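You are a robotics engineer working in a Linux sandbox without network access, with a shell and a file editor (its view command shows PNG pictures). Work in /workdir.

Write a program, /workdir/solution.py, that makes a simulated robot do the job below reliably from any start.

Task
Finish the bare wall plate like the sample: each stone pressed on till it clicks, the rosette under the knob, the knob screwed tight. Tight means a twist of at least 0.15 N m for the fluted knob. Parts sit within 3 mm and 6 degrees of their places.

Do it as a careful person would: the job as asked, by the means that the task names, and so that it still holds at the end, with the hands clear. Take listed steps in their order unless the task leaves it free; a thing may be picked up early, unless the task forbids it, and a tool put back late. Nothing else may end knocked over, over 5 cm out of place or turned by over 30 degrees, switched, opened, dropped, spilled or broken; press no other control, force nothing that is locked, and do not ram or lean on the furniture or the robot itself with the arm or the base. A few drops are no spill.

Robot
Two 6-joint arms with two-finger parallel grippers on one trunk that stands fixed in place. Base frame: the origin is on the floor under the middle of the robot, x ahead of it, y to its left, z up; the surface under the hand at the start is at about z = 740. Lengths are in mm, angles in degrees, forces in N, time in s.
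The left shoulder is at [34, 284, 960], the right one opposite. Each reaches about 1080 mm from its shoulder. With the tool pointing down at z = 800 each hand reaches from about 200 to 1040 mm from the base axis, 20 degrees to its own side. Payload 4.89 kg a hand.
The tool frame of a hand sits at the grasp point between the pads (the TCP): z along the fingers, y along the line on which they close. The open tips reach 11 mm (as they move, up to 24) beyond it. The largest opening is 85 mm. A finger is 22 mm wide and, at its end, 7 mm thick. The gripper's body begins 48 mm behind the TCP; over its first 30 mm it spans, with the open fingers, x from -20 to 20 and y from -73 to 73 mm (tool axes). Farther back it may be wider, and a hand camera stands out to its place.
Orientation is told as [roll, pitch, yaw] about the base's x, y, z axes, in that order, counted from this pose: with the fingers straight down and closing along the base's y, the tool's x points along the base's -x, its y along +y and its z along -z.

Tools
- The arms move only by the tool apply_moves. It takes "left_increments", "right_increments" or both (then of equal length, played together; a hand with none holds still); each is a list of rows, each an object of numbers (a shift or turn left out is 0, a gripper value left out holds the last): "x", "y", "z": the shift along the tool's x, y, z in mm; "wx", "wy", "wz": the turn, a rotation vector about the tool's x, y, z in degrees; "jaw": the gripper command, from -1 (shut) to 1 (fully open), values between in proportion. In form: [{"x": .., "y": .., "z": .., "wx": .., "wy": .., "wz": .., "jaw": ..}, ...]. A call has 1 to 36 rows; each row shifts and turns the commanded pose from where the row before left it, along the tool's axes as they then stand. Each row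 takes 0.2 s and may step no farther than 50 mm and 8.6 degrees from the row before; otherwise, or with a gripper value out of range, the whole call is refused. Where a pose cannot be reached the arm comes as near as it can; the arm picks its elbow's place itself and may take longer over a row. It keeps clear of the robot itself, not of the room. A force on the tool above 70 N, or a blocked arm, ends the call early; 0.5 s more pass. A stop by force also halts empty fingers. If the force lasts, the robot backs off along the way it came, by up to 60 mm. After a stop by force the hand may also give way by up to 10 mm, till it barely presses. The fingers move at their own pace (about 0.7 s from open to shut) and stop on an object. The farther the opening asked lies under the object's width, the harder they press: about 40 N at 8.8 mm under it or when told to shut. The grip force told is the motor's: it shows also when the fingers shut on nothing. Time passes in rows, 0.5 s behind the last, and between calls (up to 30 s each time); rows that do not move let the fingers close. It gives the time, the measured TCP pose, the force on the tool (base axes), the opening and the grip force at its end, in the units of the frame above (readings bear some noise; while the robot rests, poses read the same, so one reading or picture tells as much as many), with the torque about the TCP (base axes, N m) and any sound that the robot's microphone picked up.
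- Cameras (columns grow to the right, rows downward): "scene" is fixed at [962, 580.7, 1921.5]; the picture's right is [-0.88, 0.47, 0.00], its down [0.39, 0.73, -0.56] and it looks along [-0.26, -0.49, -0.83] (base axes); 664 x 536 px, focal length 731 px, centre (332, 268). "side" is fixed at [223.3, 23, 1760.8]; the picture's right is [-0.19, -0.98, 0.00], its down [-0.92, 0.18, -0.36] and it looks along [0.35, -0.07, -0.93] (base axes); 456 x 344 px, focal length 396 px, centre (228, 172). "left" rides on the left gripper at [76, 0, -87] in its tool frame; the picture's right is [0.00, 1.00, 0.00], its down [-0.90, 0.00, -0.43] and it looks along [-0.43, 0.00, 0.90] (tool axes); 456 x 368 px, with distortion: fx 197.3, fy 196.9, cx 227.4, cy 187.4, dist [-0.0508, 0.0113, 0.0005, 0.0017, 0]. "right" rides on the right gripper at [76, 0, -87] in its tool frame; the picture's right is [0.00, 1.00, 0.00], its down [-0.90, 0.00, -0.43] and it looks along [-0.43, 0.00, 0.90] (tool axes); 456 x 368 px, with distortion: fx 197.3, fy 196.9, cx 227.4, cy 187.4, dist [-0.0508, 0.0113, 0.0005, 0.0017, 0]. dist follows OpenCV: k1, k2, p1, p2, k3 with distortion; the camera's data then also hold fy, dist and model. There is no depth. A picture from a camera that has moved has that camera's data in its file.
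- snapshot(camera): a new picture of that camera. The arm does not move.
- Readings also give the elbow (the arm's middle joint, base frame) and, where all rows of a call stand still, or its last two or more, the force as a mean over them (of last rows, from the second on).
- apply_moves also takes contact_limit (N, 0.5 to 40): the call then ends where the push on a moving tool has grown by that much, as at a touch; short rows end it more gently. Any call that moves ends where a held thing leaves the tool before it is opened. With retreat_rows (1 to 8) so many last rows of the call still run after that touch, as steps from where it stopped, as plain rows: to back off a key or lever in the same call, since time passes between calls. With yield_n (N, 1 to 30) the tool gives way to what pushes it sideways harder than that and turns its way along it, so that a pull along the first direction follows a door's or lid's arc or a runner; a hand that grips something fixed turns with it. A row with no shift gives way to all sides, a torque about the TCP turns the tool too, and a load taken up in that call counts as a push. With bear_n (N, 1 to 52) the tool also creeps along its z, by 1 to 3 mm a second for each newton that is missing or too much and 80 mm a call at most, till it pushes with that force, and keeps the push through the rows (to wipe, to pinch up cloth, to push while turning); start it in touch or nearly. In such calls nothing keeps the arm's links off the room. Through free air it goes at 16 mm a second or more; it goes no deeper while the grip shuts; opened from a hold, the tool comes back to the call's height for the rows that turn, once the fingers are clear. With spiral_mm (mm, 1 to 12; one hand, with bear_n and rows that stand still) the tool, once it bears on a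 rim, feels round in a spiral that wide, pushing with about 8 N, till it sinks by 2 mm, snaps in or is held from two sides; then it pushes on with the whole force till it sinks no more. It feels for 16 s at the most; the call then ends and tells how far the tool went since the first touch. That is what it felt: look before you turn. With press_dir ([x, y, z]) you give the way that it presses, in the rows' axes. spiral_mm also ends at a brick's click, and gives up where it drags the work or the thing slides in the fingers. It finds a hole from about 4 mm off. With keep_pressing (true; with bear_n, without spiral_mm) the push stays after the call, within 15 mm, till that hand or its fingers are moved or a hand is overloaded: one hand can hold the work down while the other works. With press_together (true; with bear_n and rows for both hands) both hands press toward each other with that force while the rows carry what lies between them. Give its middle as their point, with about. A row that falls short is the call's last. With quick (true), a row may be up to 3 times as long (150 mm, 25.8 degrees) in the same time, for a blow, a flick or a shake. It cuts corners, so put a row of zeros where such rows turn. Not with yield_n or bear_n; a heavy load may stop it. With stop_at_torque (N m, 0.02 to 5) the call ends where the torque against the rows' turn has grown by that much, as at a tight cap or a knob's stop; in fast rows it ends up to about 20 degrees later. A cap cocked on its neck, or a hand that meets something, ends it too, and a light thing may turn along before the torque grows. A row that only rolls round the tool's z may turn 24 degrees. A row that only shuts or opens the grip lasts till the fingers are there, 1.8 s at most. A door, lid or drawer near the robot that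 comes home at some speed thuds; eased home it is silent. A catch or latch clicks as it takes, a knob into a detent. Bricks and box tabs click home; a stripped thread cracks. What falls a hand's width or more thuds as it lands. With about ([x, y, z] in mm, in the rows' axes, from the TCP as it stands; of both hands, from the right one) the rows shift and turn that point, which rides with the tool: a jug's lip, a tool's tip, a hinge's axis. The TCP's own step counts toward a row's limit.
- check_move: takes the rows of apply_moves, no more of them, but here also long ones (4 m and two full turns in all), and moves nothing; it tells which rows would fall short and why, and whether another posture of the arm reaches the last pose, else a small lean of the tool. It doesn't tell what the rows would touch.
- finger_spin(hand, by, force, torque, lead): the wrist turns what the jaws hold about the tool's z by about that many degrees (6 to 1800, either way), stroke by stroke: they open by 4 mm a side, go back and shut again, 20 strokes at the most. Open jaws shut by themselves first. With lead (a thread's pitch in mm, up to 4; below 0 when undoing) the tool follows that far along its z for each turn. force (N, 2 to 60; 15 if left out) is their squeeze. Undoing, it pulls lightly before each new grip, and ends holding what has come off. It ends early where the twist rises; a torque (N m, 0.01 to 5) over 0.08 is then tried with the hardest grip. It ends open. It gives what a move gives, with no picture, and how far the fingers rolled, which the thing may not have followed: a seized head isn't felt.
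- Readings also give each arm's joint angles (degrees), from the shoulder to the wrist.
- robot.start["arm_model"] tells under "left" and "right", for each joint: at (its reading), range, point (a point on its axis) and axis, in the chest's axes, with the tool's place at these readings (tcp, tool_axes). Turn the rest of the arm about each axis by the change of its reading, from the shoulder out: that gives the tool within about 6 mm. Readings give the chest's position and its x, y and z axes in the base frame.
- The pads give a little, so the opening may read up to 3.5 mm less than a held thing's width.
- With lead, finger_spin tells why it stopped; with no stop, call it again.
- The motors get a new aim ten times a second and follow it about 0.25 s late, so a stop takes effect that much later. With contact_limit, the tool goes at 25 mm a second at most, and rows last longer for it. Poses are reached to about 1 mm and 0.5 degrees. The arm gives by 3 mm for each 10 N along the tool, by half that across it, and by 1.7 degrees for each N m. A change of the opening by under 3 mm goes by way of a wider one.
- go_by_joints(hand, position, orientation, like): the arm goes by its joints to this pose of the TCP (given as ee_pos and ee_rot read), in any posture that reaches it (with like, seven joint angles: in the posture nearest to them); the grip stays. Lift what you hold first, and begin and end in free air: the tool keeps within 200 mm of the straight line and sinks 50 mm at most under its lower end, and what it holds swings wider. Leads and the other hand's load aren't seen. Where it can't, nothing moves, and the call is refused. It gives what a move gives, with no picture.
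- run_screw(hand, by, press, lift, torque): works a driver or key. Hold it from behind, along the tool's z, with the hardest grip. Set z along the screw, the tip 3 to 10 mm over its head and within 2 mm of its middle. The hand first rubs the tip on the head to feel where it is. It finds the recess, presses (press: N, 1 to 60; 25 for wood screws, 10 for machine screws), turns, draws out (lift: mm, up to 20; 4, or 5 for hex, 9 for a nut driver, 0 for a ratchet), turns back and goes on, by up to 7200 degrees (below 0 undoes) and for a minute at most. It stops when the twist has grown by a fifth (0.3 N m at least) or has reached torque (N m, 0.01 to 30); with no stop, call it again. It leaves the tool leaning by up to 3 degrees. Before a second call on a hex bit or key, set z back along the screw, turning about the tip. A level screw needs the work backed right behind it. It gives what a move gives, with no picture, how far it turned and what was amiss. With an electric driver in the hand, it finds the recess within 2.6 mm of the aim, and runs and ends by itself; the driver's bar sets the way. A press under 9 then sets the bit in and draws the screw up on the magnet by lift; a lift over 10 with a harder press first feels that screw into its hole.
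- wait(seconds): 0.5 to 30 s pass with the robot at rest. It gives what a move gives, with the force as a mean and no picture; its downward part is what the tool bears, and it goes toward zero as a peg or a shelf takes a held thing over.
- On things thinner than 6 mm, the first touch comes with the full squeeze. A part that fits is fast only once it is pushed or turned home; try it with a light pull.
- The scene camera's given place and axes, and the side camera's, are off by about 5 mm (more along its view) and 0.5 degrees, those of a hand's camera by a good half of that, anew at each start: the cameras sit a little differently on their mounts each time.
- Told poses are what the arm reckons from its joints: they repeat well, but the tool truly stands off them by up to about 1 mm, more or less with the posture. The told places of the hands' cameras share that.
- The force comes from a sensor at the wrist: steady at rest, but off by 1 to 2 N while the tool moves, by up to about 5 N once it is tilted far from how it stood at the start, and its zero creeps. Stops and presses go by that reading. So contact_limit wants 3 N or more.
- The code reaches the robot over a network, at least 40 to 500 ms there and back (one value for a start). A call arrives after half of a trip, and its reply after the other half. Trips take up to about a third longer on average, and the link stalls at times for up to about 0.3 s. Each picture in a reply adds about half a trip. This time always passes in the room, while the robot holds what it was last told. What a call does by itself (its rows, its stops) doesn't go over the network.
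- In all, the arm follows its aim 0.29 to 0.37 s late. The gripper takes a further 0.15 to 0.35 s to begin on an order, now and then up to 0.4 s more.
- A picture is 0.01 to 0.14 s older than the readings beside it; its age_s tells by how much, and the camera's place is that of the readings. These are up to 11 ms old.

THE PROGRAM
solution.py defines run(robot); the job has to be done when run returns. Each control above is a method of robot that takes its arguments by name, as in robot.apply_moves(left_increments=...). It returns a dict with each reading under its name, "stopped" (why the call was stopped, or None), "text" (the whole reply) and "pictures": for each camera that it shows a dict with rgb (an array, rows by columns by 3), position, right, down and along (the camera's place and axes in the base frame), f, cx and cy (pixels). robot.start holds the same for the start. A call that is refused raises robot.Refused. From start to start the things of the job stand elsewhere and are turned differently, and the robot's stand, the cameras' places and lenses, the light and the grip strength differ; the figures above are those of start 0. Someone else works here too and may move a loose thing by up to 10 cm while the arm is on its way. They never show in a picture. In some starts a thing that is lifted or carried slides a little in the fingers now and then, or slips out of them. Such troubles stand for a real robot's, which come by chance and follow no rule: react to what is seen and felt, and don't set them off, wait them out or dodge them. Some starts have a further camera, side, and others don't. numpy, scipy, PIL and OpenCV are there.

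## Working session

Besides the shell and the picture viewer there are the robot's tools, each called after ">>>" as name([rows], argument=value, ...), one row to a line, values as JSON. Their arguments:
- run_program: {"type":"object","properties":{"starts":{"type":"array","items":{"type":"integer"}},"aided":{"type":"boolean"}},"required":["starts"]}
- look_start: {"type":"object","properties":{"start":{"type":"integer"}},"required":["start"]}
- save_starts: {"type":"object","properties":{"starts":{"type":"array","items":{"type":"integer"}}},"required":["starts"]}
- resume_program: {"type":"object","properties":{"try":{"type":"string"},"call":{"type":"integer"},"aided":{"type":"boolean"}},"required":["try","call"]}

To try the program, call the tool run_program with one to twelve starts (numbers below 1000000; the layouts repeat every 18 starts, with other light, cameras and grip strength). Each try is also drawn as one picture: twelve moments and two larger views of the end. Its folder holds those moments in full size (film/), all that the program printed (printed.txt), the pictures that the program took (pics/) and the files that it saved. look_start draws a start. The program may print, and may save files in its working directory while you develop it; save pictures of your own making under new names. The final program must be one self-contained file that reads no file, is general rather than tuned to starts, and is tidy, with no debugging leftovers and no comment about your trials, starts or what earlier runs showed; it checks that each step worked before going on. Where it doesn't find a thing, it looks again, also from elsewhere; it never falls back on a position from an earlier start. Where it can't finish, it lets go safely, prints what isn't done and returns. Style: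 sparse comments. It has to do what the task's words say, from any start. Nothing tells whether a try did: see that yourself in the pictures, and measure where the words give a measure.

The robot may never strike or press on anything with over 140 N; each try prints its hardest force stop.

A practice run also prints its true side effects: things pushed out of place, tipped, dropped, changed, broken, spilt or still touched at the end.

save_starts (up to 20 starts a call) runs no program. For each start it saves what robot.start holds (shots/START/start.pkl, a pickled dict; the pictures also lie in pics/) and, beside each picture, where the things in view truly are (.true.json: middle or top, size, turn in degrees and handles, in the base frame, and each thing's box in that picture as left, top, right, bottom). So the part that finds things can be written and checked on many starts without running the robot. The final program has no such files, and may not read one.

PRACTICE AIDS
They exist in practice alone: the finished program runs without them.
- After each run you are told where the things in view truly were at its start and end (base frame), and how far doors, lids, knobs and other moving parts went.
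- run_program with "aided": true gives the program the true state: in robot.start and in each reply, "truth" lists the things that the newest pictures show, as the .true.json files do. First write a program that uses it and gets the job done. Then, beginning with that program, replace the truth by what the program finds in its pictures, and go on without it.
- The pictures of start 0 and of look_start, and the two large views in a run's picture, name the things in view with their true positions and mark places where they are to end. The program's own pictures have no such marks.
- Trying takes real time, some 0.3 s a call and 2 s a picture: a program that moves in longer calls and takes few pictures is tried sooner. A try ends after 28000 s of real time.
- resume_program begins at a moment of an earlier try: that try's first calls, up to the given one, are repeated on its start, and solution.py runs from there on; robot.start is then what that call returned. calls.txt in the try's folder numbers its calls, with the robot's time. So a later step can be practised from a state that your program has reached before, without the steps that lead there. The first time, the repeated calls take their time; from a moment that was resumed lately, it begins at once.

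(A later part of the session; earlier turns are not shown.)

```bash
cd /workdir; cat dev/v1.py
```

```text
def heading(degrees):
    a = np.radians(degrees)
    return np.stack([np.cos(a), np.sin(a)], -1)


def turned(points, degrees):
    c, s = heading(degrees)
    return np.asarray(points, float) @ np.array([[c, s], [-s, c]])


def at_height(xy, z):
    xy = np.asarray(xy, float)
    return np.concatenate([xy, np.broadcast_to(np.asarray(z, float)[..., None], xy.shape[:-1] + (1,))], -1)


def wrapped(degrees, period):
    return (degrees + period / 2) % period - period / 2


def blurred(image, sigma):
    return cv2.GaussianBlur(image, (0, 0), sigma)


def peak_offset(before, top, after):
    return np.clip(0.5 * (before - after) / np.minimum(before - 2 * top + after, -1e-9), -1, 1)


class View:
    """A picture with its camera. mount corrects the told place: a shift and a turn in camera axes."""

    def __init__(self, picture, mount=np.zeros(6)):
        self.picture = picture
        u, _, v = np.linalg.svd(np.array([picture["right"], picture["down"], picture["along"]], float).T)
        self.origin = np.asarray(picture["position"], float) + u @ v @ mount[:3]
        self.axes = u @ v @ Rotation.from_rotvec(mount[3:], degrees=True).as_matrix()
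        self.focal = np.array([picture["f"], picture.get("fy", picture["f"])], float)
        self.centre = np.array([picture["cx"], picture["cy"]], float)
        self.dist = np.array(picture.get("dist", np.zeros(5)), float)
        self.rgb = picture["rgb"]
        self.hiding = []  # outlines of things in the way

    def distorted(self, n):
        k1, k2, p1, p2, k3 = self.dist
        x, y = n[..., 0], n[..., 1]
        r2 = np.minimum(x * x + y * y, 4.0)
        gain = 1 + r2 * (k1 + r2 * (k2 + r2 * k3))
        return np.stack([x * gain + 2 * p1 * x * y + p2 * (r2 + 2 * x * x),
                         y * gain + 2 * p2 * x * y + p1 * (r2 + 2 * y * y)], -1)

    def depth(self, points):
        return (np.asarray(points, float) - self.origin) @ self.axes[:, 2]

    def project(self, points):
        q = (np.asarray(points, float) - self.origin) @ self.axes
        return self.distorted(q[..., :2] / np.maximum(q[..., 2:], 1e-3)) * self.focal + self.centre

    def rays(self, pixels):
        seen = (np.asarray(pixels, float) - self.centre) / self.focal
        n = seen
        for _ in range(8):
            n = n + seen - self.distorted(n)
        return at_height(n, 1.0) @ self.axes.T

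    def on_level(self, pixels, z):
        """Where the pixels' rays meet the level z."""
        ray = self.rays(pixels)
        run = (z - self.origin[2]) / np.minimum(ray[..., 2], -1e-3)
        return self.origin[:2] + ray[..., :2] * run[..., None]

    def inside(self, pixels, margin=0):
        rows, cols = self.rgb.shape[:2]
        return ((pixels >= margin) & (pixels <= np.array([cols, rows]) - 1 - margin)).all(-1)

    def sample(self, image, pixels):
        p = pixels.astype(np.float32)
        return cv2.remap(image, p[..., 0], p[..., 1], cv2.INTER_LINEAR, borderMode=cv2.BORDER_REPLICATE)

    def level_grid(self, centre, z, half, step):
        """The pixels of a square grid on the level z; x runs along its columns."""
        a = np.arange(-half, half + step / 2, step)
        return self.project(at_height(np.stack(np.meshgrid(a, a), -1) + centre, z))

    def logs(self):
        return np.log(blurred(self.rgb.astype(np.float32), 0.6) + 10)


def colourfulness(logs):
    """For each colour of stone, by how much its channel outweighs the other two."""
    r, g, b = np.moveaxis(logs, -1, 0)
    return {"red": (r - np.maximum(g, b)) - 0.45 - 0.5 * np.maximum(g - b - 0.2, 0),
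            "green": g - np.maximum(r, b) + 0.03, "blue": b - np.maximum(r, g) - 0.03}


def goldness(logs):
    r, g, b = np.moveaxis(logs, -1, 0)
    return np.clip(np.minimum(2 * g - r - b, 0.3 + 3 * (r - g)), 0.05, 0.7)


@dataclass
class Plate:
    centre: np.ndarray
    yaw: float
    table: float

    def pegs(self):
        return self.centre + turned(PEGS, self.yaw)

    def ring_centres(self):
        return np.vstack([self.pegs(), self.centre])


def plate_roughly(views, table):
    """The middle of the brown disc with bare table round it, or None."""
    middle, half, step = np.array([700.0, 0.0]), 600, 5
    a = np.arange(-170, 171, step)
    radius = np.hypot(*np.meshgrid(a, a))
    disc, collar = (radius < PLATE_RADIUS - 8), (radius > PLATE_RADIUS + 12) & (radius < 170)
    votes = weight = 0
    for view in views:
        pixels = view.level_grid(middle, table + 10, half, step)
        r, g, b = np.moveaxis(view.sample(view.logs(), pixels), -1, 0)
        seen = view.inside(pixels) & (r > 4.0) & (r - b > 0.02) & (g < 5.55)
        if seen.sum() < 500:
            continue
        brown = (r - b) + 1.5 * (r - g)
        brown = brown - np.median(brown[seen]) > 0.35
        votes = votes + (seen & brown).astype(np.float32)
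        weight = weight + seen.astype(np.float32)
    if np.isscalar(weight):
        return None

    def share(mask):
        kernel = mask.astype(np.float32) / mask.sum()
        return cv2.filter2D(votes, -1, kernel) / (cv2.filter2D(weight, -1, kernel) + 0.1)

    _, best, _, where = cv2.minMaxLoc(share(disc) - share(collar))
    return middle - half + step * np.array(where) if best > 0.5 else None


class Engraving:
    """How well the engraved rings match at each place of the plate's floor, as seen in one view."""
    STEP = 0.5

    def __init__(self, view, centre, table, reach, stones, covered=()):
        self.view, self.table, self.level, self.stones = view, table, table + PLATE_FLOOR, stones
        half = RIM_INSIDE + reach
        self.corner = centre - half
        pixels = view.level_grid(centre, self.level, half, self.STEP)
        logs = view.logs()
        self.covered = covering(view, covered)
        glass = {colour: level > 0.2 for colour, level in colourfulness(logs).items()}
        hidden = cv2.dilate(np.any(list(glass.values()), 0).astype(np.uint8), np.ones((5, 5), np.uint8)) | self.covered
        grey = view.sample(np.log(view.rgb[..., :2].sum(-1).astype(np.float32) + 20), pixels)
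        lines = np.clip((blurred(grey, 0.4 / self.STEP) - blurred(grey, 1.4 / self.STEP)) / 0.06, -1.5, 1.5)
        lines *= view.inside(pixels, 2) * (1 - view.sample(hidden.astype(np.float32), pixels))
        self.small, self.large = (cv2.filter2D(lines, -1, self.ring(r)) for r in (PEG_RING, STUD_RING))
        pixels = view.level_grid(centre, self.level + 11, half, self.STEP)
        self.glass = {colour: blurred(view.sample((glass[colour] & ~self.covered).astype(np.float32), pixels)
                                      * view.inside(pixels), 6 / self.STEP) for colour in set(stones.values())}

    def ring(self, radius):
        n = int((radius + 3) / self.STEP)
        a = np.arange(-n, n + 1) * self.STEP
        off = np.hypot(*np.meshgrid(a, a)) - radius
        line = np.exp(-0.5 * (off / 0.5) ** 2)
        inner = np.exp(-0.5 * ((off + 1.6) / 0.6) ** 2)
        return ((line / line.sum() - 0.5 * inner / inner.sum()) / 1.5).astype(np.float32)

    def search(self, centre, reach, yaws):
        """The best whole pattern within reach of centre."""
        small, large = (cv2.dilate(m, np.ones((5, 5), np.uint8)) for m in (self.small, self.large))
        n = int(reach / self.STEP)
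        middle = (centre - self.corner) / self.STEP

        def window(response, offset):
            x, y = np.round(middle + offset / self.STEP).astype(int)
            return response[y - n:y + n + 1, x - n:x + n + 1]

        best = (-np.inf, None)
        for yaw in yaws:
            places = turned(PEGS, yaw)
            total = window(large, np.zeros(2)) + sum(window(small, place) for place in places)
            total = total + sum(window(self.glass[colour], places[peg]) for peg, colour in self.stones.items())
            _, score, _, where = cv2.minMaxLoc(blurred(total, 1.5))
            if score > best[0]:
                best = (score, Plate(centre + (np.array(where) - n) * self.STEP, float(yaw), self.table))
        return best[1]

    def rings(self, plate, reach):
        """The rings found near their places on that plate: their numbers, pixels and strengths."""
        n, found = int(reach / self.STEP), []
        for k, place in enumerate(plate.ring_centres()):
            if k in self.stones:
                stone = fit_part(self.view, self.stones[k], place, self.level, self.covered)
                if stone is not None:
                    found.append((k, self.view.project(at_height(stone, self.level)), 0.5))
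                continue
            response = self.small if k < len(PEGS) else self.large
            x, y = np.round((place - self.corner) / self.STEP).astype(int)
            w = response[y - n:y + n + 1, x - n:x + n + 1]
            _, top, _, (i, j) = cv2.minMaxLoc(w)
            if top > 0.15 and 0 < i < 2 * n and 0 < j < 2 * n:
                fine = [x - n + i + peak_offset(*w[j, i - 1:i + 2]), y - n + j + peak_offset(*w[j - 1:j + 2, i])]
                middle = at_height(self.corner + np.array(fine) * self.STEP, self.level)
                found.append((k, self.view.project(middle), top))
        return [np.array(column) for column in zip(*found)] if found else None


def ring_errors(view, rings, plate):
    numbers, pixels, strengths = rings
    errors = view.on_level(pixels, plate.table + PLATE_FLOOR) - plate.ring_centres()[numbers]
    return errors * np.minimum(strengths / 0.6, 1)[:, None]


def find_plate(view, guess, reach, turn, stones, covered=(), tolerance=0.8):
    """The plate's place from its engraved rings, within reach and turn of the guess, or None."""
    engraving = Engraving(view, guess.centre, guess.table, reach + 8, stones, covered)
    start = engraving.search(guess.centre, reach, guess.yaw + np.arange(-turn, turn + 0.5, 1.0))
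    rings = engraving.rings(start, 4.0)
    if rings is None or len(rings[0]) < 4:
        return None

    def plate(x):
        return Plate(start.centre + x[:2], start.yaw + x[2], start.table + x[3])

    fit = least_squares(lambda x: np.append(ring_errors(view, rings, plate(x)), 0.15 * x[3]), np.zeros(4),
                        loss="cauchy", f_scale=tolerance / 2)
    errors = np.linalg.norm(fit.fun[:-1].reshape(-1, 2), axis=1) / np.minimum(rings[2] / 0.6, 1)
    good = errors < tolerance
    return plate(fit.x) if good.sum() >= 4 and rings[2][good].sum() > (1.8 if reach < 10 else 2.6) else None


def calibrate(pictures, plate):
    """A hand camera's mount error and the plate's place, from views of the plate; None if they don't agree."""
    x = np.zeros(10)

    def placed(x):
        return Plate(plate.centre + x[6:8], plate.yaw + x[8], plate.table + x[9])

    for reach in (12.0, 4.0, 3.0):
        seen = []
        for picture in pictures:
            now = placed(x)
            engraving = Engraving(View(picture, x[:6]), now.centre, now.table, reach + 8, {})
            rings = engraving.rings(engraving.search(now.centre, reach, now.yaw + np.arange(-3, 4)), 4.0)
            if rings is not None:
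                seen.append((picture, rings))
        if len(seen) < 3:
            return None

        def residuals(x):
            errors = [ring_errors(View(picture, x[:6]), rings, placed(x)).ravel() for picture, rings in seen]
            return np.concatenate(errors + [x[:3] * 0.05, x[3:6] * 0.6, x[9:] * 0.3])

        fit = least_squares(residuals, x, loss="soft_l1", f_scale=0.3)
        x = fit.x
    return (x[:6], placed(x)) if (np.abs(fit.fun) < 0.6).sum() > max(60, 0.7 * len(fit.fun)) else None


def contrast(view, kind):
    """A picture that is high on the kind's feature and low round it."""
    if kind == "knob":
        return 0.6 * blurred(goldness(view.logs()), 0.9)
    r, g, b = np.moveaxis(blurred(view.rgb.astype(np.float32), 0.6), -1, 0)
    if kind == "rosette":
        return -0.5 * np.log(r + g + 120)
    high, low = {"red": (r, g), "green": (g, r), "blue": (b, r)}[kind]
    return (high - low) / (high + low + 40)


def fit_part(view, kind, xy, foot, covered=None):
    """Fits the outline of an upright part to its edges. Gives its place, or None if they don't match."""
    shape, image = SHAPES[kind], contrast(view, kind)
    normals = heading(np.arange(0, 360, 10.0))
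    along = np.arange(-3.5, 3.6, 0.25)
    xy = np.array(xy, float)
    for _ in range(5):
        outline = view.project(swept(shape.feature, at_height(xy, foot)))
        rim = outline[np.argmax(outline @ normals.T, 0)]
        if not view.inside(rim, 2).all() or (covered is not None and (
                view.sample(covered.astype(np.uint8), rim[None]).mean() > 0.2)):
            return None
        profiles = view.sample(image, rim[:, None] + along[:, None] * normals[:, None])
        fall = -gaussian_filter1d(profiles, 2.0, axis=1, order=1, mode="nearest") * 4
        k = np.argmax(fall[:, 1:-1], 1) + 1
        rows = np.arange(len(k))
        offsets = along[k] + 0.25 * peak_offset(fall[rows, k - 1], fall[rows, k], fall[rows, k + 1])
        clear = np.clip(fall[rows, k] / 0.06, 0, 1)
        middle = at_height(xy + np.array([[0, 0], [1, 0], [0, 1]]), foot + shape.feature[-1][0] * 0.7)
        pixels = view.project(middle)
        design = np.c_[normals @ (pixels[1:] - pixels[0]).T, np.ones(len(k))]
        weights = clear
        for _ in range(6):
            root = np.sqrt(weights)[:, None]
            step = np.linalg.lstsq(np.vstack([design * root, np.diag([0.05, 0.05, 0.7])]),
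                                   np.append(offsets * root[:, 0], np.zeros(3)), rcond=None)[0]
            errors = offsets - design @ step
            weights = clear / (1 + (errors / 0.6) ** 2)
        xy += step[:2]
    match = np.mean((np.abs(errors) < 0.8) & (clear > 0.4))
    return xy if match > 0.5 and abs(step[2]) < 1.5 else None


def stone_sits(view, plate, peg, colour):
    place = plate.pegs()[peg]
    xy = fit_part(view, colour, place, plate.table + PLATE_FLOOR)
    return xy is not None and np.linalg.norm(xy - place) < 2.5


def petal_yaw(view, xy, foot):
    """The direction of a gap between the rosette's petals."""
    angles = np.arange(0, 360, 1.5)
    pixels = view.project(at_height(xy + np.array([20.0, 20.7, 21.4])[:, None, None] * heading(angles), foot + 8.5))
    light = view.sample(view.logs()[..., 2], pixels).mean(0)
    light = np.clip(light - gaussian_filter1d(light, 8, mode="wrap"), -0.15, 0.15)
    return np.degrees(np.angle(-(light * np.exp(16j * np.radians(angles))).sum())) / 16


def blobs(mask):
    """Middle and area of each patch of the mask, its holes and dents filled."""
    for contour in cv2.findContours(mask.astype(np.uint8), cv2.RETR_EXTERNAL, cv2.CHAIN_APPROX_NONE)[0]:
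        hull = cv2.convexHull(contour)
        m = cv2.moments(hull)
        if m["m00"] > 4 and cv2.contourArea(contour) > 0.55 * m["m00"]:
            yield np.array([m["m10"], m["m01"]]) / m["m00"], m["m00"] + cv2.arcLength(hull, True) / 2


def stone_blobs(logs):
    return [(colour, pixel, area) for colour, level in colourfulness(logs).items()
            for pixel, area in blobs(level > 0.25)]


def pixel_area(view, points):
    return cv2.contourArea(cv2.convexHull(view.project(points).astype(np.float32)))


def covering(view, outlines):
    mask = np.zeros(view.rgb.shape[:2], np.uint8)
    for points in outlines:
        points = points[view.depth(points) > 20]
        if len(points) > 2:
            pixels = np.clip(view.project(points), -5000, 5000)
            cv2.fillConvexPoly(mask, cv2.convexHull(np.round(pixels).astype(np.int32)), 1)
    return mask > 0


@dataclass
class Easel:
    """middle is that of the sample's stones; yaw is 0 where the label faces the robot squarely."""
    middle: np.ndarray
    yaw: float = 0.0
    spin: float = 0.0

    def stones(self):
        across, up = turned(PEGS, self.spin).T
        back, rise = heading(90 - SAMPLE_LEAN)
        return self.middle[..., None, :] + at_height(turned(np.c_[up * back, -across], self.yaw), up * rise)

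    def corners(self, margin):
        front, back, top = -SAMPLE_SETBACK - margin, EASEL_DEPTH - SAMPLE_SETBACK + margin, EASEL_HEIGHT + margin
        side = np.array([[front, 0], [front, 85], [front + 20, 200], [60, top], [back, top], [back, 0]])
        side = np.vstack([np.linspace(a, b, 4) for a, b in zip(side, np.roll(side, 1, 0))])
        return np.vstack([at_height(self.middle[:2] + turned(np.c_[side[:, 0], np.full(len(side), y)], self.yaw),
                                    self.middle[2] - SAMPLE_HEIGHT + side[:, 1])
                          for y in np.linspace(-1, 1, 5) * (EASEL_HALF_WIDTH + margin)])

    def distance(self, points):
        """At most the distance from the points to the easel and its sample."""
        x, y = turned(points[..., :2] - self.middle[:2], -self.yaw).T
        z = points[..., 2] - self.middle[2]
        out, rise = heading(SAMPLE_LEAN)
        face = np.maximum(-x - SAMPLE_SETBACK, z * rise - x * out - 10)
        face = np.maximum(face, z + SAMPLE_HEIGHT - EASEL_HEIGHT)
        side = np.abs(y) - EASEL_HALF_WIDTH
        body = np.where((face > 0) & (side > 0), np.hypot(face, side), np.maximum(face, side))
        return np.minimum(body, np.sqrt((x + 14 * out) ** 2 + y ** 2 + (z - 14 * rise) ** 2) - 18)


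def find_sample(view, table):
    """The easel and, for each peg, the colour seen on the sample (None where hidden); or None."""
    found = [b for b in stone_blobs(view.logs()) if b[2] < 2500]
    if len(found) < 6:
        return None
    pixels = np.array([b[1] for b in found])
    marks = np.ones(view.rgb.shape[:2], np.uint8)
    marks[tuple(np.round(pixels).astype(int).T[::-1])] = 0
    gaps = cv2.distanceTransform(marks, cv2.DIST_L2, 5)
    grid = np.stack(np.meshgrid(np.arange(600, 1400, 6.0), np.arange(-500, 500, 6.0)), -1).reshape(-1, 2)
    grid = at_height(grid, table + SAMPLE_HEIGHT)
    grid = grid[(view.depth(grid) > 150) & view.inside(view.project(grid), -40)]
    if not 0 < len(grid) < 32000:
        return None
    best = (-1, None)
    for spin in range(0, 90, 9):
        points = Easel(grid, 0.0, spin).stones()
        at = view.project(points)
        off = view.sample(gaps, at) * view.depth(points) / view.focal[0]
        score = (np.exp(-0.5 * (off / 8) ** 2) * view.inside(at)).sum(1)
        if score.max() > best[0]:
            best = (score.max(), Easel(grid[score.argmax()], 0.0, spin))
    start = best[1]

    def easel(x):
        return Easel(start.middle + x[:3], x[3], start.spin + x[4])

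    def misses(x):
        points = easel(x).stones()
        return (view.project(points)[:, None] - pixels) * (view.depth(points) / view.focal[0])[:, None, None]

    x = np.zeros(5)
    for limit in (16, 10, 6):
        off = np.linalg.norm(misses(x), axis=2)
        pegs = np.flatnonzero(off.min(1) < limit)
        if len(pegs) < 7:
            return None
        nearest = off.argmin(1)[pegs]
        x = least_squares(lambda x: np.append(misses(x)[pegs, nearest], [0.2 * x[2], 0.3 * x[3]]), x,
                          loss="soft_l1").x
    colours = [None] * len(PEGS)
    for peg, k in zip(pegs, nearest):
        colours[peg] = found[k][0]
    return easel(x), colours


@dataclass(eq=False)
class Part:
    kind: str
    xy: np.ndarray
    range: float = 0.0  # from how far it was seen


def find_parts(view, table, plate, easel):
    """The loose parts on the table that this view shows."""
    logs = view.logs()
    slack = 3 if "dist" in view.picture else 20
    taken = covering(view, [PLATE_SHAPE.hull(at_height(plate.centre, table), slack), easel.corners(slack + 3)])
    probes = view.level_grid(plate.centre, table, 400, 20).reshape(-1, 1, 2)
    probes = probes[view.inside(probes)[:, 0]]
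    if len(probes) < 20:
        return []
    tones = view.sample(logs, probes)[:, 0][view.sample(taken.astype(np.uint8), probes)[:, 0] == 0]
    tones = tones[tones[:, 0] > 4.3]
    if len(tones) < 10:
        return []
    tint = np.median(tones - tones[:, 1:2], 0)

    def ring(xy, radius, z):
        pixels = view.project(at_height(xy + radius * heading(np.arange(0, 360, 15.0)), table + z))
        return view.sample(logs, pixels[None])[0]

    def on_bare_table(xy, radius):
        tones = ring(xy, radius + 12, 0)
        bare = (np.abs(tones - tones[:, 1:2] - tint).max(1) < 0.17) & (tones[:, 0] > 4.0)
        return 280 < xy[0] < 1150 and abs(xy[1]) < 700 and bare.mean() > 0.3

    candidates = [(colour, pixel, area) for colour, pixel, area in stone_blobs(logs)]
    stones = np.max(list(colourfulness(logs).values()), 0) > 0.1
    gold = (logs[..., 1] - logs[..., 2] + tint[2] > 0.33) & (logs[..., 0] > logs[..., 1]) & ~stones & ~taken
    candidates += [("gold", pixel, area) for pixel, area in blobs(gold)]
    parts = []
    for kind, pixel, area in candidates:
        if kind == "gold":
            top = SHAPES["rosette"].height
            xy = view.on_level(pixel, table + top)
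            face = np.concatenate([ring(xy, r, top)[:, 1] for r in (8, 10, 12)])
            hole = np.median(face) - min(ring(xy, r, top)[:, 1].min() for r in (0, 1.5, 3))
            kind = "rosette" if hole > np.ptp(np.percentile(face, [10, 90])) else "knob"
        shape = SHAPES[kind]
        profile = shape.pieces[1][1] if kind == "rosette" else shape.feature
        xy = view.on_level(pixel, table + 0.58 * profile[0][0] + 0.42 * shape.height)
        share = area / max(pixel_area(view, swept(profile, at_height(xy, table))), 1)
        if kind not in COLOURS and any(np.linalg.norm(xy - p.xy) < 16 for p in parts):
            continue
        middle = at_height(xy, table + 10)
        if ((0.3 if kind in COLOURS else 0.5) < share < 1.6 and on_bare_table(xy, shape.radius) and easel.distance(middle) > 0
                and np.linalg.norm(xy - plate.centre) > PLATE_RADIUS and not taken[tuple(pixel[::-1].astype(int))]):
            parts.append(Part(kind, xy, float(np.linalg.norm(middle - view.origin))))
    return parts


def stance(views, kind, xy, table):
    """The axis and middle of a part on the table: standing, lying or upturned."""
    shape, seen = SHAPES[kind], []
    for view in views:
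        logs = view.logs()
        window = covering(view, [shape.hull(at_height(xy, table), 14)]) & ~covering(view, view.hiding)
        if not window.any():
            continue
        gold = goldness(logs)
        gold = cv2.morphologyEx((gold > np.percentile(gold[window], 30) + 0.2).astype(np.uint8), cv2.MORPH_CLOSE,
                                np.ones((5, 5), np.uint8))
        materials = gold * np.uint8(GOLD)
        if kind in COLOURS:
            glass = ((colourfulness(logs)[kind] > 0.15) & window).astype(np.uint8)
            for contour in cv2.findContours(glass, cv2.RETR_EXTERNAL, cv2.CHAIN_APPROX_NONE)[0]:
                cv2.fillConvexPoly(materials, cv2.convexHull(contour), GLASS)
        x, y, w, h = cv2.boundingRect(window.astype(np.uint8))
        window = window[y:y + h, x:x + w]
        materials = materials[y:y + h, x:x + w] * window
        count, patches = cv2.connectedComponents(cv2.dilate(materials, np.ones((3, 3), np.uint8)))
        if count > 1:
            largest = np.bincount(patches.ravel())[1:].argmax() + 1
            seen.append((view, np.array([x, y]), window, materials * (patches == largest)))

    def drawn(view, corner, window, middle, axis):
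        foot, canvas = middle - axis * shape.height / 2, np.zeros(window.shape, np.uint8)
        from_top = (view.origin - foot) @ axis > shape.pieces[1][1][0][0]
        for material, profile in shape.pieces[::1 if from_top else -1]:
            pixels = np.round((view.project(swept(profile, foot, axis)) - corner) * 8).astype(np.int32)
            cv2.fillConvexPoly(canvas, cv2.convexHull(pixels), material, shift=3)
        return canvas * window

    def centroid(view, corner, materials, z):
        return view.on_level(np.argwhere(materials).mean(0)[::-1] + corner, z)

    best = (0.0, UP, at_height(xy, table + shape.height / 2))
    for axis in [UP, -UP] + list(at_height(heading(np.arange(0, 360, 10.0)), 0.0)) if seen else []:
        middle = at_height(xy, table + (shape.height / 2 if axis[2] else shape.radius))
        for _ in range(3):
            canvases = [drawn(view, corner, window, middle, axis) for view, corner, window, _ in seen]
            middle[:2] += sum(centroid(view, corner, materials, middle[2]) - centroid(view, corner, canvas, middle[2])
                              for (view, corner, _, materials), canvas in zip(seen, canvases)
                              if canvas.any()) / len(seen)
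        model, real = (np.concatenate([m.ravel() for m in maps]) for maps in (canvases, [s[3] for s in seen]))
        score = ((model == real) & (real > 0)).sum() / ((model > 0) | (real > 0)).sum() + 0.04 * (axis[2] > 0)
        if score > best[0]:
            best = (score, axis, middle)
    return best[1:]


def likeness(view, kind):
    """From 0 to 1, how much each pixel looks like such a part."""
    logs = view.logs()
    level = colourfulness(logs)[kind] - 0.1 if kind in COLOURS else goldness(logs) - 0.25
    return cv2.morphologyEx(np.clip(level / 0.2, 0, 1), cv2.MORPH_CLOSE, np.ones((5, 5), np.uint8))


def find_stray(views, kind, plate):
    """The middle of such a part anywhere on the plate, where at least two views agree; or None."""
    half, step, best = PLATE_RADIUS + 4, 1.0, (0.0, None)
    maps = [(view, likeness(view, kind) * ~covering(view, view.hiding)) for view in views]
    spread = 0.42 * min(SHAPES[kind].radius, 15)
    for z in plate.table + PLATE_FLOOR + np.arange(7, 36, 2.0):
        grids = [(view, view.level_grid(plate.centre, z, half, step), image) for view, image in maps]
        levels = [view.sample(image, pixels) * view.inside(pixels).astype(np.float32) for view, pixels, image in grids]
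        votes = np.sort([blurred(level, spread / step) for level in levels], 0)
        _, score, _, where = cv2.minMaxLoc(0.3 * votes[-1] + 0.55 * votes[-2] + 0.15 * votes[-3])
        if score > best[0]:
            best = (score, at_height(plate.centre - half + step * np.array(where), z))
    return best[1] if best[0] > 0.55 else None
```

```bash
cd /workdir; sed -n 1,400p dev/m.py
```

```text
class Trouble(Exception):
    """A step did not work."""


@dataclass
class Pose:
    """A place of the TCP. The tool leans toward its heading, about the line on which the fingers close."""
    position: np.ndarray
    yaw: float = 0.0
    lean: float = 0.0

    def __post_init__(self):
        self.position = np.array(self.position, float)
        self.axes = Rotation.from_euler("yz", [-self.lean, self.yaw], degrees=True).as_matrix() @ TOOL_DOWN

    def shifted(self, by):
        return Pose(self.position + by, self.yaw, self.lean)

    def toward(self, goal, share):
        return Pose(self.position + share * (goal.position - self.position),
                    self.yaw + share * (goal.yaw - self.yaw), self.lean + share * (goal.lean - self.lean))

    def steps(self, goal):
        turn = np.hypot(goal.yaw - self.yaw, goal.lean - self.lean)
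        count = int(max(np.linalg.norm(goal.position - self.position) / 45, turn / 7)) + 1
        return [self.toward(goal, k / count) for k in range(1, count + 1)]

    def place(self, points):
        return self.position + points @ self.axes.T


def tip_length(opening):
    return np.interp(opening, [0, 22, 45, 85], [24.0, 24.2, 21.7, 10.8])


def finger_points(opening, side):
    return np.array([[x, side * (opening / 2 + share * thickness), tip_length(opening) - up]
                     for up, thickness in FINGER_THICKNESS
                     for x in np.linspace(-1, 1, 5) * FINGER_HALF_WIDTH for share in (0, 1)])


def foot_in_hand(kind, lean):
    """Where, in tool axes, the foot of an upright part lies that is gripped with this lean."""
    shape = SHAPES[kind]
    c, s = heading(lean)
    across = FINGER_HALF_WIDTH * s
    drop = (FINGER_HALF_WIDTH - across) * s + shape.grip
    return np.array([across + drop * s, 0.0, tip_length(2 * shape.radius) + drop * c])


def holding(foot, in_hand, yaw, lean):
    pose = Pose(foot, yaw, lean)
    return pose.shifted(-pose.axes @ in_hand)


@dataclass
class Hold:
    kind: str
    lean: float
    foot: np.ndarray  # in tool axes
    upright: bool = True


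class Arm:
    def __init__(self, robot, name):
        self.robot, self.name, self.reading = robot, name, robot.start
        self.side = 1 if name == "left" else -1
        self.base = np.add(robot.start["chest position"], robot.start["arm_model"][name]["point"][0])
        self.mount = np.zeros(6)
        self.hold = None
        self.heard = ""

    def read(self, key):
        return np.array(self.reading[f"{self.name}_{key}"], float)

    def pose(self):
        _, pitch, yaw = self.read("ee_rot")
        pose = Pose(self.read("ee_pos"), yaw, -pitch)
        pose.axes = Rotation.from_euler("xyz", self.read("ee_rot"), degrees=True).as_matrix() @ TOOL_DOWN
        return pose

    def foot(self):
        return self.pose().place(self.hold.foot)

    def tips(self):
        """The height of the lowest point of the fingers."""
        return self.pose().place(finger_points(self.read("gripper_width"), 1))[:, 2].min()

    def bearing(self, point):
        return np.degrees(np.arctan2(point[1] - self.base[1], point[0] - self.base[0]))

    def forearm_end(self, pose):
        """The first wrist joint's place, and its distance from the shoulder in the plane of the arm."""
        wrist = pose.position - TOOL_LENGTH * pose.axes[:, 2]
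        out = max(np.linalg.norm((wrist - self.base)[:2]), WRIST_OFFSET)
        along = heading(self.bearing(wrist) + self.side * np.degrees(np.arcsin(WRIST_OFFSET / out)))
        c, s = heading(np.degrees(np.arctan2(pose.axes[:2, 2] @ along, -pose.axes[2, 2])))
        far, high = np.sqrt(out ** 2 - WRIST_OFFSET ** 2) - WRIST_LINK * c, wrist[2] - self.base[2] - WRIST_LINK * s
        return self.base + at_height(far * along, high), np.hypot(far, high)

    def reaches(self, pose):
        return all(MIN_STRETCH < self.forearm_end(p)[1] < MAX_STRETCH for p in (pose, pose.shifted(LIFT * UP)))

    def drawn_in(self, pose):
        """The pose, moved toward the shoulder if it is out of reach."""
        while (excess := self.forearm_end(pose)[1] - MAX_STRETCH) > 0:
            pose = pose.shifted(at_height(-(excess + 1) * heading(self.bearing(pose.position)), 0))
        return pose

    def take(self, reading):
        """Keeps a reply; returns why its call was stopped, or None."""
        self.reading = reading
        self.heard += str(reading.get("heard", ""))
        return reading["stopped"]

    def play(self, rows, **options):
        return self.take(self.robot.apply_moves(**{f"{self.name}_increments": rows}, **options))

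    def move(self, *goals, opening=None, **options):
        rows, last = [], self.pose()
        for goal in goals:
            for pose in last.steps(goal):
                turn = Rotation.from_matrix(last.axes.T @ pose.axes).as_rotvec(degrees=True)
                values = np.append(last.axes.T @ (pose.position - last.position), turn)
                rows.append(dict(zip(("x", "y", "z", "wx", "wy", "wz"), values.tolist())))
                last = pose
        if opening is not None:
            rows[0]["jaw"] = self.jaw(opening)
        for first in range(0, len(rows), 36):
            if self.play(rows[first:first + 36], **options):
                break
        return self.reading["stopped"]

    def miss(self, goal):
        return np.linalg.norm(self.pose().position - goal.position)

    def settle(self, goal, tolerance):
        for _ in range(2):
            if self.miss(goal) > tolerance:
                self.move(goal, contact_limit=TOUCH)

    @staticmethod
    def jaw(opening):
        return float(np.clip(2 * opening / FULL_OPENING - 1, -1, 1))

    def grip(self, opening):
        self.play([{"jaw": self.jaw(opening)}, {}])

    def grips(self):
        return self.read("gripper_width") > 6 and self.read("gripper_force") > 10

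    def grips_across(self, kind):
        return self.grips() and -4 < self.read("gripper_width") - 2 * SHAPES[kind].radius < 1.5

    def check_hold(self):
        if self.hold and not self.grips():
            kind, self.hold = self.hold.kind, None
            raise Trouble(f"the {kind} part left the fingers")

    def look(self):
        """A view from the hand's camera, with the outlines of what hides the scene in it."""
        view = View(self.robot.snapshot(camera=self.name)["pictures"][self.name], self.mount)
        view.hiding = self.outlines()
        return view

    def outlines(self):
        pose, opening = self.pose(), float(self.read("gripper_width"))
        hiding = [pose.place(finger_points(opening, side)) for side in (1, -1)] + [pose.place(GRIPPER_BODY)]
        return hiding + [SHAPES[self.hold.kind].hull(self.foot(), 1.0)] if self.hold else hiding


class Job:
    def __init__(self, robot):
        self.robot = robot
        self.arms = [Arm(robot, "left"), Arm(robot, "right")]
        self.active = None
        self.plate = self.easel = self.wanted = None
        self.parts = []  # loose on the table, as last seen
        self.stones = {}  # peg: colour of the stone that is fast on it
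        self.rosette_on = self.knob_on = self.knob_tight = False
        self.ready = self.inspected = self.inspection_due = False
        self.bad_grips = []  # places and yaws at which the fingers failed
        self.setbacks = 0  # since the last part went on

    def level(self, height=0.0):
        return self.plate.table + height

    def on_plate(self, ring, height):
        return at_height(self.plate.ring_centres()[ring], self.level(height))

    def height(self, arm):
        return arm.foot()[2] - self.level()

    # Moving about

    def bulk_room(self, arm, pose):
        """The gap from hand and wrist to the easel and to the parked other hand."""
        points = np.vstack([pose.place(HAND_POINTS), arm.forearm_end(pose)[0]])
        parked = PARK * [1, -arm.side, 1]
        gaps = np.maximum(np.linalg.norm((points - parked)[:, :2], axis=1) - 110, parked[2] - 30 - points[:, 2])
        if self.easel is not None:
            gaps = np.minimum(gaps, self.easel.distance(points))
        return min(gaps[:-1].min(), gaps[-1] - WRIST_RADIUS)

    def room(self, arm, pose, opening, ignored=None):
        """The gap between the hand and the nearest thing."""
        rim = (PLATE_RADIUS + RIM_INSIDE) / 2
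        rings = [(*self.plate.centre, rim, PLATE_RADIUS - rim, RIM_TOP)]
        rings += [(*part.xy, 0, SHAPES[part.kind].radius, SHAPES[part.kind].height)
                  for part in self.parts if part is not ignored]
        for ring, xy in enumerate(self.plate.ring_centres()):
            shape = SHAPES.get(self.stones.get(ring), Shape(3, (STUD_TOP if ring == STUD else PEG_TOP) - PLATE_FLOOR))
            rings.append((*xy, 0, shape.radius, PLATE_FLOOR + shape.height))
        x, y, radius, half, top = np.array(rings).T[:, :, None]
        points = pose.place(np.vstack([finger_points(opening, side) for side in (1, -1)]))
        beside = np.abs(np.hypot(points[:, 0] - x, points[:, 1] - y) - radius) - half
        return min(np.maximum(beside, points[:, 2] - self.level(top)).min(), self.bulk_room(arm, pose) - BULK_MARGIN)

    def park(self, arm):
        self.travel(arm, Pose(PARK * [1, arm.side, 1]), FULL_OPENING)

    def use(self, arm):
        if self.active not in (None, arm):
            self.park(self.active)
        self.active = arm

    def travel(self, arm, goal, opening=None):
        """Goes through free air, round the easel if need be."""
        start, goal = arm.pose(), arm.drawn_in(goal)
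        enough = min(self.bulk_room(arm, start), self.bulk_room(arm, goal), 45) - 5
        best = (-np.inf, None)
        for back in range(0, 301, 30):
            line = max(start.position[0], goal.position[0]) - back
            path = [p.shifted([line - p.position[0], 0, 0]) for p in (start, goal) if p.position[0] > line] + [goal]
            room = min(self.bulk_room(arm, pose) for a, b in zip([start] + path, path) for pose in a.steps(b))
            if room > best[0]:
                best = (room, path)
            if room >= enough:
                break
        for path in (best[1], [goal], [goal]):
            stopped = arm.move(*path, opening=opening)
            arm.check_hold()
            if stopped:
                raise Trouble(f"the {arm.name} hand was stopped on its way")
            if arm.miss(goal) < 4:
                return
        raise Trouble(f"the {arm.name} hand did not get where it was sent")

    def rise(self, arm, height=LIFT):
        """Straight up, till the finger tips are that high over the table."""
        for _ in range(2):
            if (missing := self.level(height) - arm.tips()) > 5:
                arm.move(arm.pose().shifted(missing * UP))

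    # Looking

    def notice(self, view):
        for part in find_parts(view, self.level(), self.plate, self.easel):
            same = [p for p in self.parts if np.linalg.norm(p.xy - part.xy) < 14 + 0.015 * max(p.range, part.range)]
            if not any(p.range < 0.7 * part.range for p in same):
                self.parts = [p for p in self.parts if p not in same] + [part]

    def scene(self):
        return View(self.robot.snapshot(camera="scene")["pictures"]["scene"])

    def survey(self, arm, spot):
        self.use(arm)
        x, y, lean = spot
        self.travel(arm, Pose([x, y * arm.side, PARK[2]], 0, lean), FULL_OPENING)
        return arm.look()

    def plate_views(self, arm):
        views = []
        for yaw, lean, beyond, height in PLATE_VIEWS:
            place = at_height(self.plate.centre + beyond * heading(yaw), self.level(height))
            self.travel(arm, Pose(place, yaw, lean), FULL_OPENING)
            views.append(arm.look())
        return views

    def calibrate(self, arm):
        """Finds the bare plate, and from it how the hand's camera truly sits."""
        self.use(arm)
        for beyond, height, reach in ((20, 140, 40), (-30, 130, 70), (60, 120, 130)):
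            self.travel(arm, Pose(at_height(self.plate.centre + [beyond, 0], self.level(height))), FULL_OPENING)
            view = arm.look()
            if (plate := find_plate(view, self.plate, reach, 45, {}, tolerance=1.5)) is not None:
                break
        else:
            raise Trouble("the bare plate is not where it seemed to be")
        self.plate = Plate(plate.centre, plate.yaw, self.level())
        result = calibrate([v.picture for v in [view] + self.plate_views(arm)], self.plate)
        if result is None:
            raise Trouble("the views of the plate do not agree")
        arm.mount, self.plate = result

    def read_sample(self, arm):
        for shift, height in (([-30, 0], 190), ([-90, 120], 220), ([-90, -120], 220)):
            self.travel(arm, Pose(at_height(self.plate.centre + shift, self.level(height)), 0, 40), FULL_OPENING)
            sample = find_sample(arm.look(), self.level())
            if sample is not None and None not in sample[1]:
                self.easel, self.wanted = sample
                return
        raise Trouble("the sample could not be read")

    def look_around(self):
        left, right = self.arms
        self.active = None
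        for arm in self.arms:
            self.park(arm)
        scene = self.scene()
        spots = MAIN_SURVEY + (WIDER_SURVEY[2:] if self.setbacks else ())
        surveys = [(left, self.survey(left, spot)) for spot in spots]
        earlier = [] if self.setbacks else [View(picture) for picture in self.robot.start["pictures"].values()]
        centre = plate_roughly(earlier + [scene] + [view for _, view in surveys], TABLE)
        if centre is None:
            raise Trouble("the bare plate was not found")
        self.plate = Plate(centre, 0.0, TABLE)
        self.calibrate(left)
        self.read_sample(left)
        surveys += [(right, self.survey(right, spot)) for spot in MAIN_SURVEY]
        self.calibrate(right)
        for view in [scene] + [View(view.picture, arm.mount) for arm, view in surveys]:
            self.notice(view)
        self.ready = True

    def loose(self, kinds):
        """The loose parts of these kinds; looks for them if none is known."""
        arms = sorted(self.arms, key=lambda arm: arm is not self.active)
        spots = [(arm, spot) for spots in (MAIN_SURVEY, WIDER_SURVEY) for arm in arms for spot in spots]
        while not (found := [part for part in self.parts if part.kind in kinds]):
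            if not spots:
                self.inspection_due = True
                self.notice(self.scene())
                raise Trouble(f"no loose {' or '.join(sorted(kinds))} part was seen on the table")
            self.notice(self.survey(*spots.pop(0)))
        return found

    def plate_seen_in(self, view):
        for reach, turn in ((5, 3), (110, 45)):
            plate = find_plate(view, self.plate, reach, turn, self.stones, view.hiding)
            if plate is not None:
                self.plate = Plate(plate.centre, plate.yaw, self.level())
                return True
        return False

    def view_plate(self, arm, pose, opening=None):
        """Looks at the plate from that pose, moved on till the hand hides little of it; updates its place."""
        ahead = heading(pose.yaw)
        beyond = max(40 - (pose.position[:2] - self.plate.centre) @ ahead, 0)
        self.travel(arm, pose.shifted(at_height(beyond * ahead, 0)), opening)
        view = arm.look()
        if self.plate_seen_in(view):
            return view
        for shift, height in ((60 * ahead, 110), (60 * ahead[::-1] * [1, -1], 130), (-40 * ahead, 160)):
            place = at_height(self.plate.centre + shift, self.level(height))
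            self.travel(arm, Pose(place, pose.yaw, pose.lean))
            view = arm.look()
            if self.plate_seen_in(view):
                return view
        if (centre := plate_roughly([view, self.scene()], self.level())) is not None:
            self.plate.centre = centre
        raise Trouble("the plate is not where it was")

    # Planning

    def best_pose(self, arm, point, in_hand, lean, opening, ignored=None, yaws=None, least_room=0.0):
        """Cost and pose of the roomiest way for this arm to bring a point of the hand to that point."""
        best, bearing = (np.inf, None), arm.bearing(point)
        failed = [yaw for xy, yaw in self.bad_grips if np.linalg.norm(xy - point[:2]) < 6]
        for turn in np.arange(-90, 91, 7.5) if yaws is None else wrapped(np.array(yaws) - bearing, 360):
            pose = holding(point, in_hand, bearing + turn, lean)
            if abs(turn) < 110 and arm.reaches(pose):
                room = self.room(arm, pose, opening, ignored)
                cost = max(AMPLE_ROOM - room, 0) ** 2 + 0.03 * abs(pose.yaw)
                cost += 25 * sum(abs(wrapped(pose.yaw - yaw, 180)) < 25 for yaw in failed)
                if room > least_room and cost < best[0]:
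                    best = (cost, pose)
        return best

    def upright_pose(self, arm, kind, foot, lean, spare, ignored=None):
        return self.best_pose(arm, foot, foot_in_hand(kind, lean), lean, 2 * SHAPES[kind].radius + spare, ignored)

    def plan(self, part, foot, leans):
        """The arm and lean that best take the part to that place, or None."""
        best = (np.inf, None)
        for lean in leans:
            for arm in self.arms:
                cost = 0.6 * lean + 3 * (arm is not self.active)
                for place, spare in ((at_height(part.xy, self.level()), PICK_SPARE), (foot, RELEASE_SPARE)):
                    if cost < best[0]:
                        cost += self.upright_pose(arm, part.kind, place, lean, spare, part)[0]
                if cost < best[0]:
                    best = (cost, (arm, lean))
        return best[1]

    def free_spot(self, near):
        """A clear place on the table within easy reach of both hands."""
        spots = np.stack(np.meshgrid(np.arange(450, 740, 15.0), np.arange(-300, 301, 15.0)), -1).reshape(-1, 2)
```

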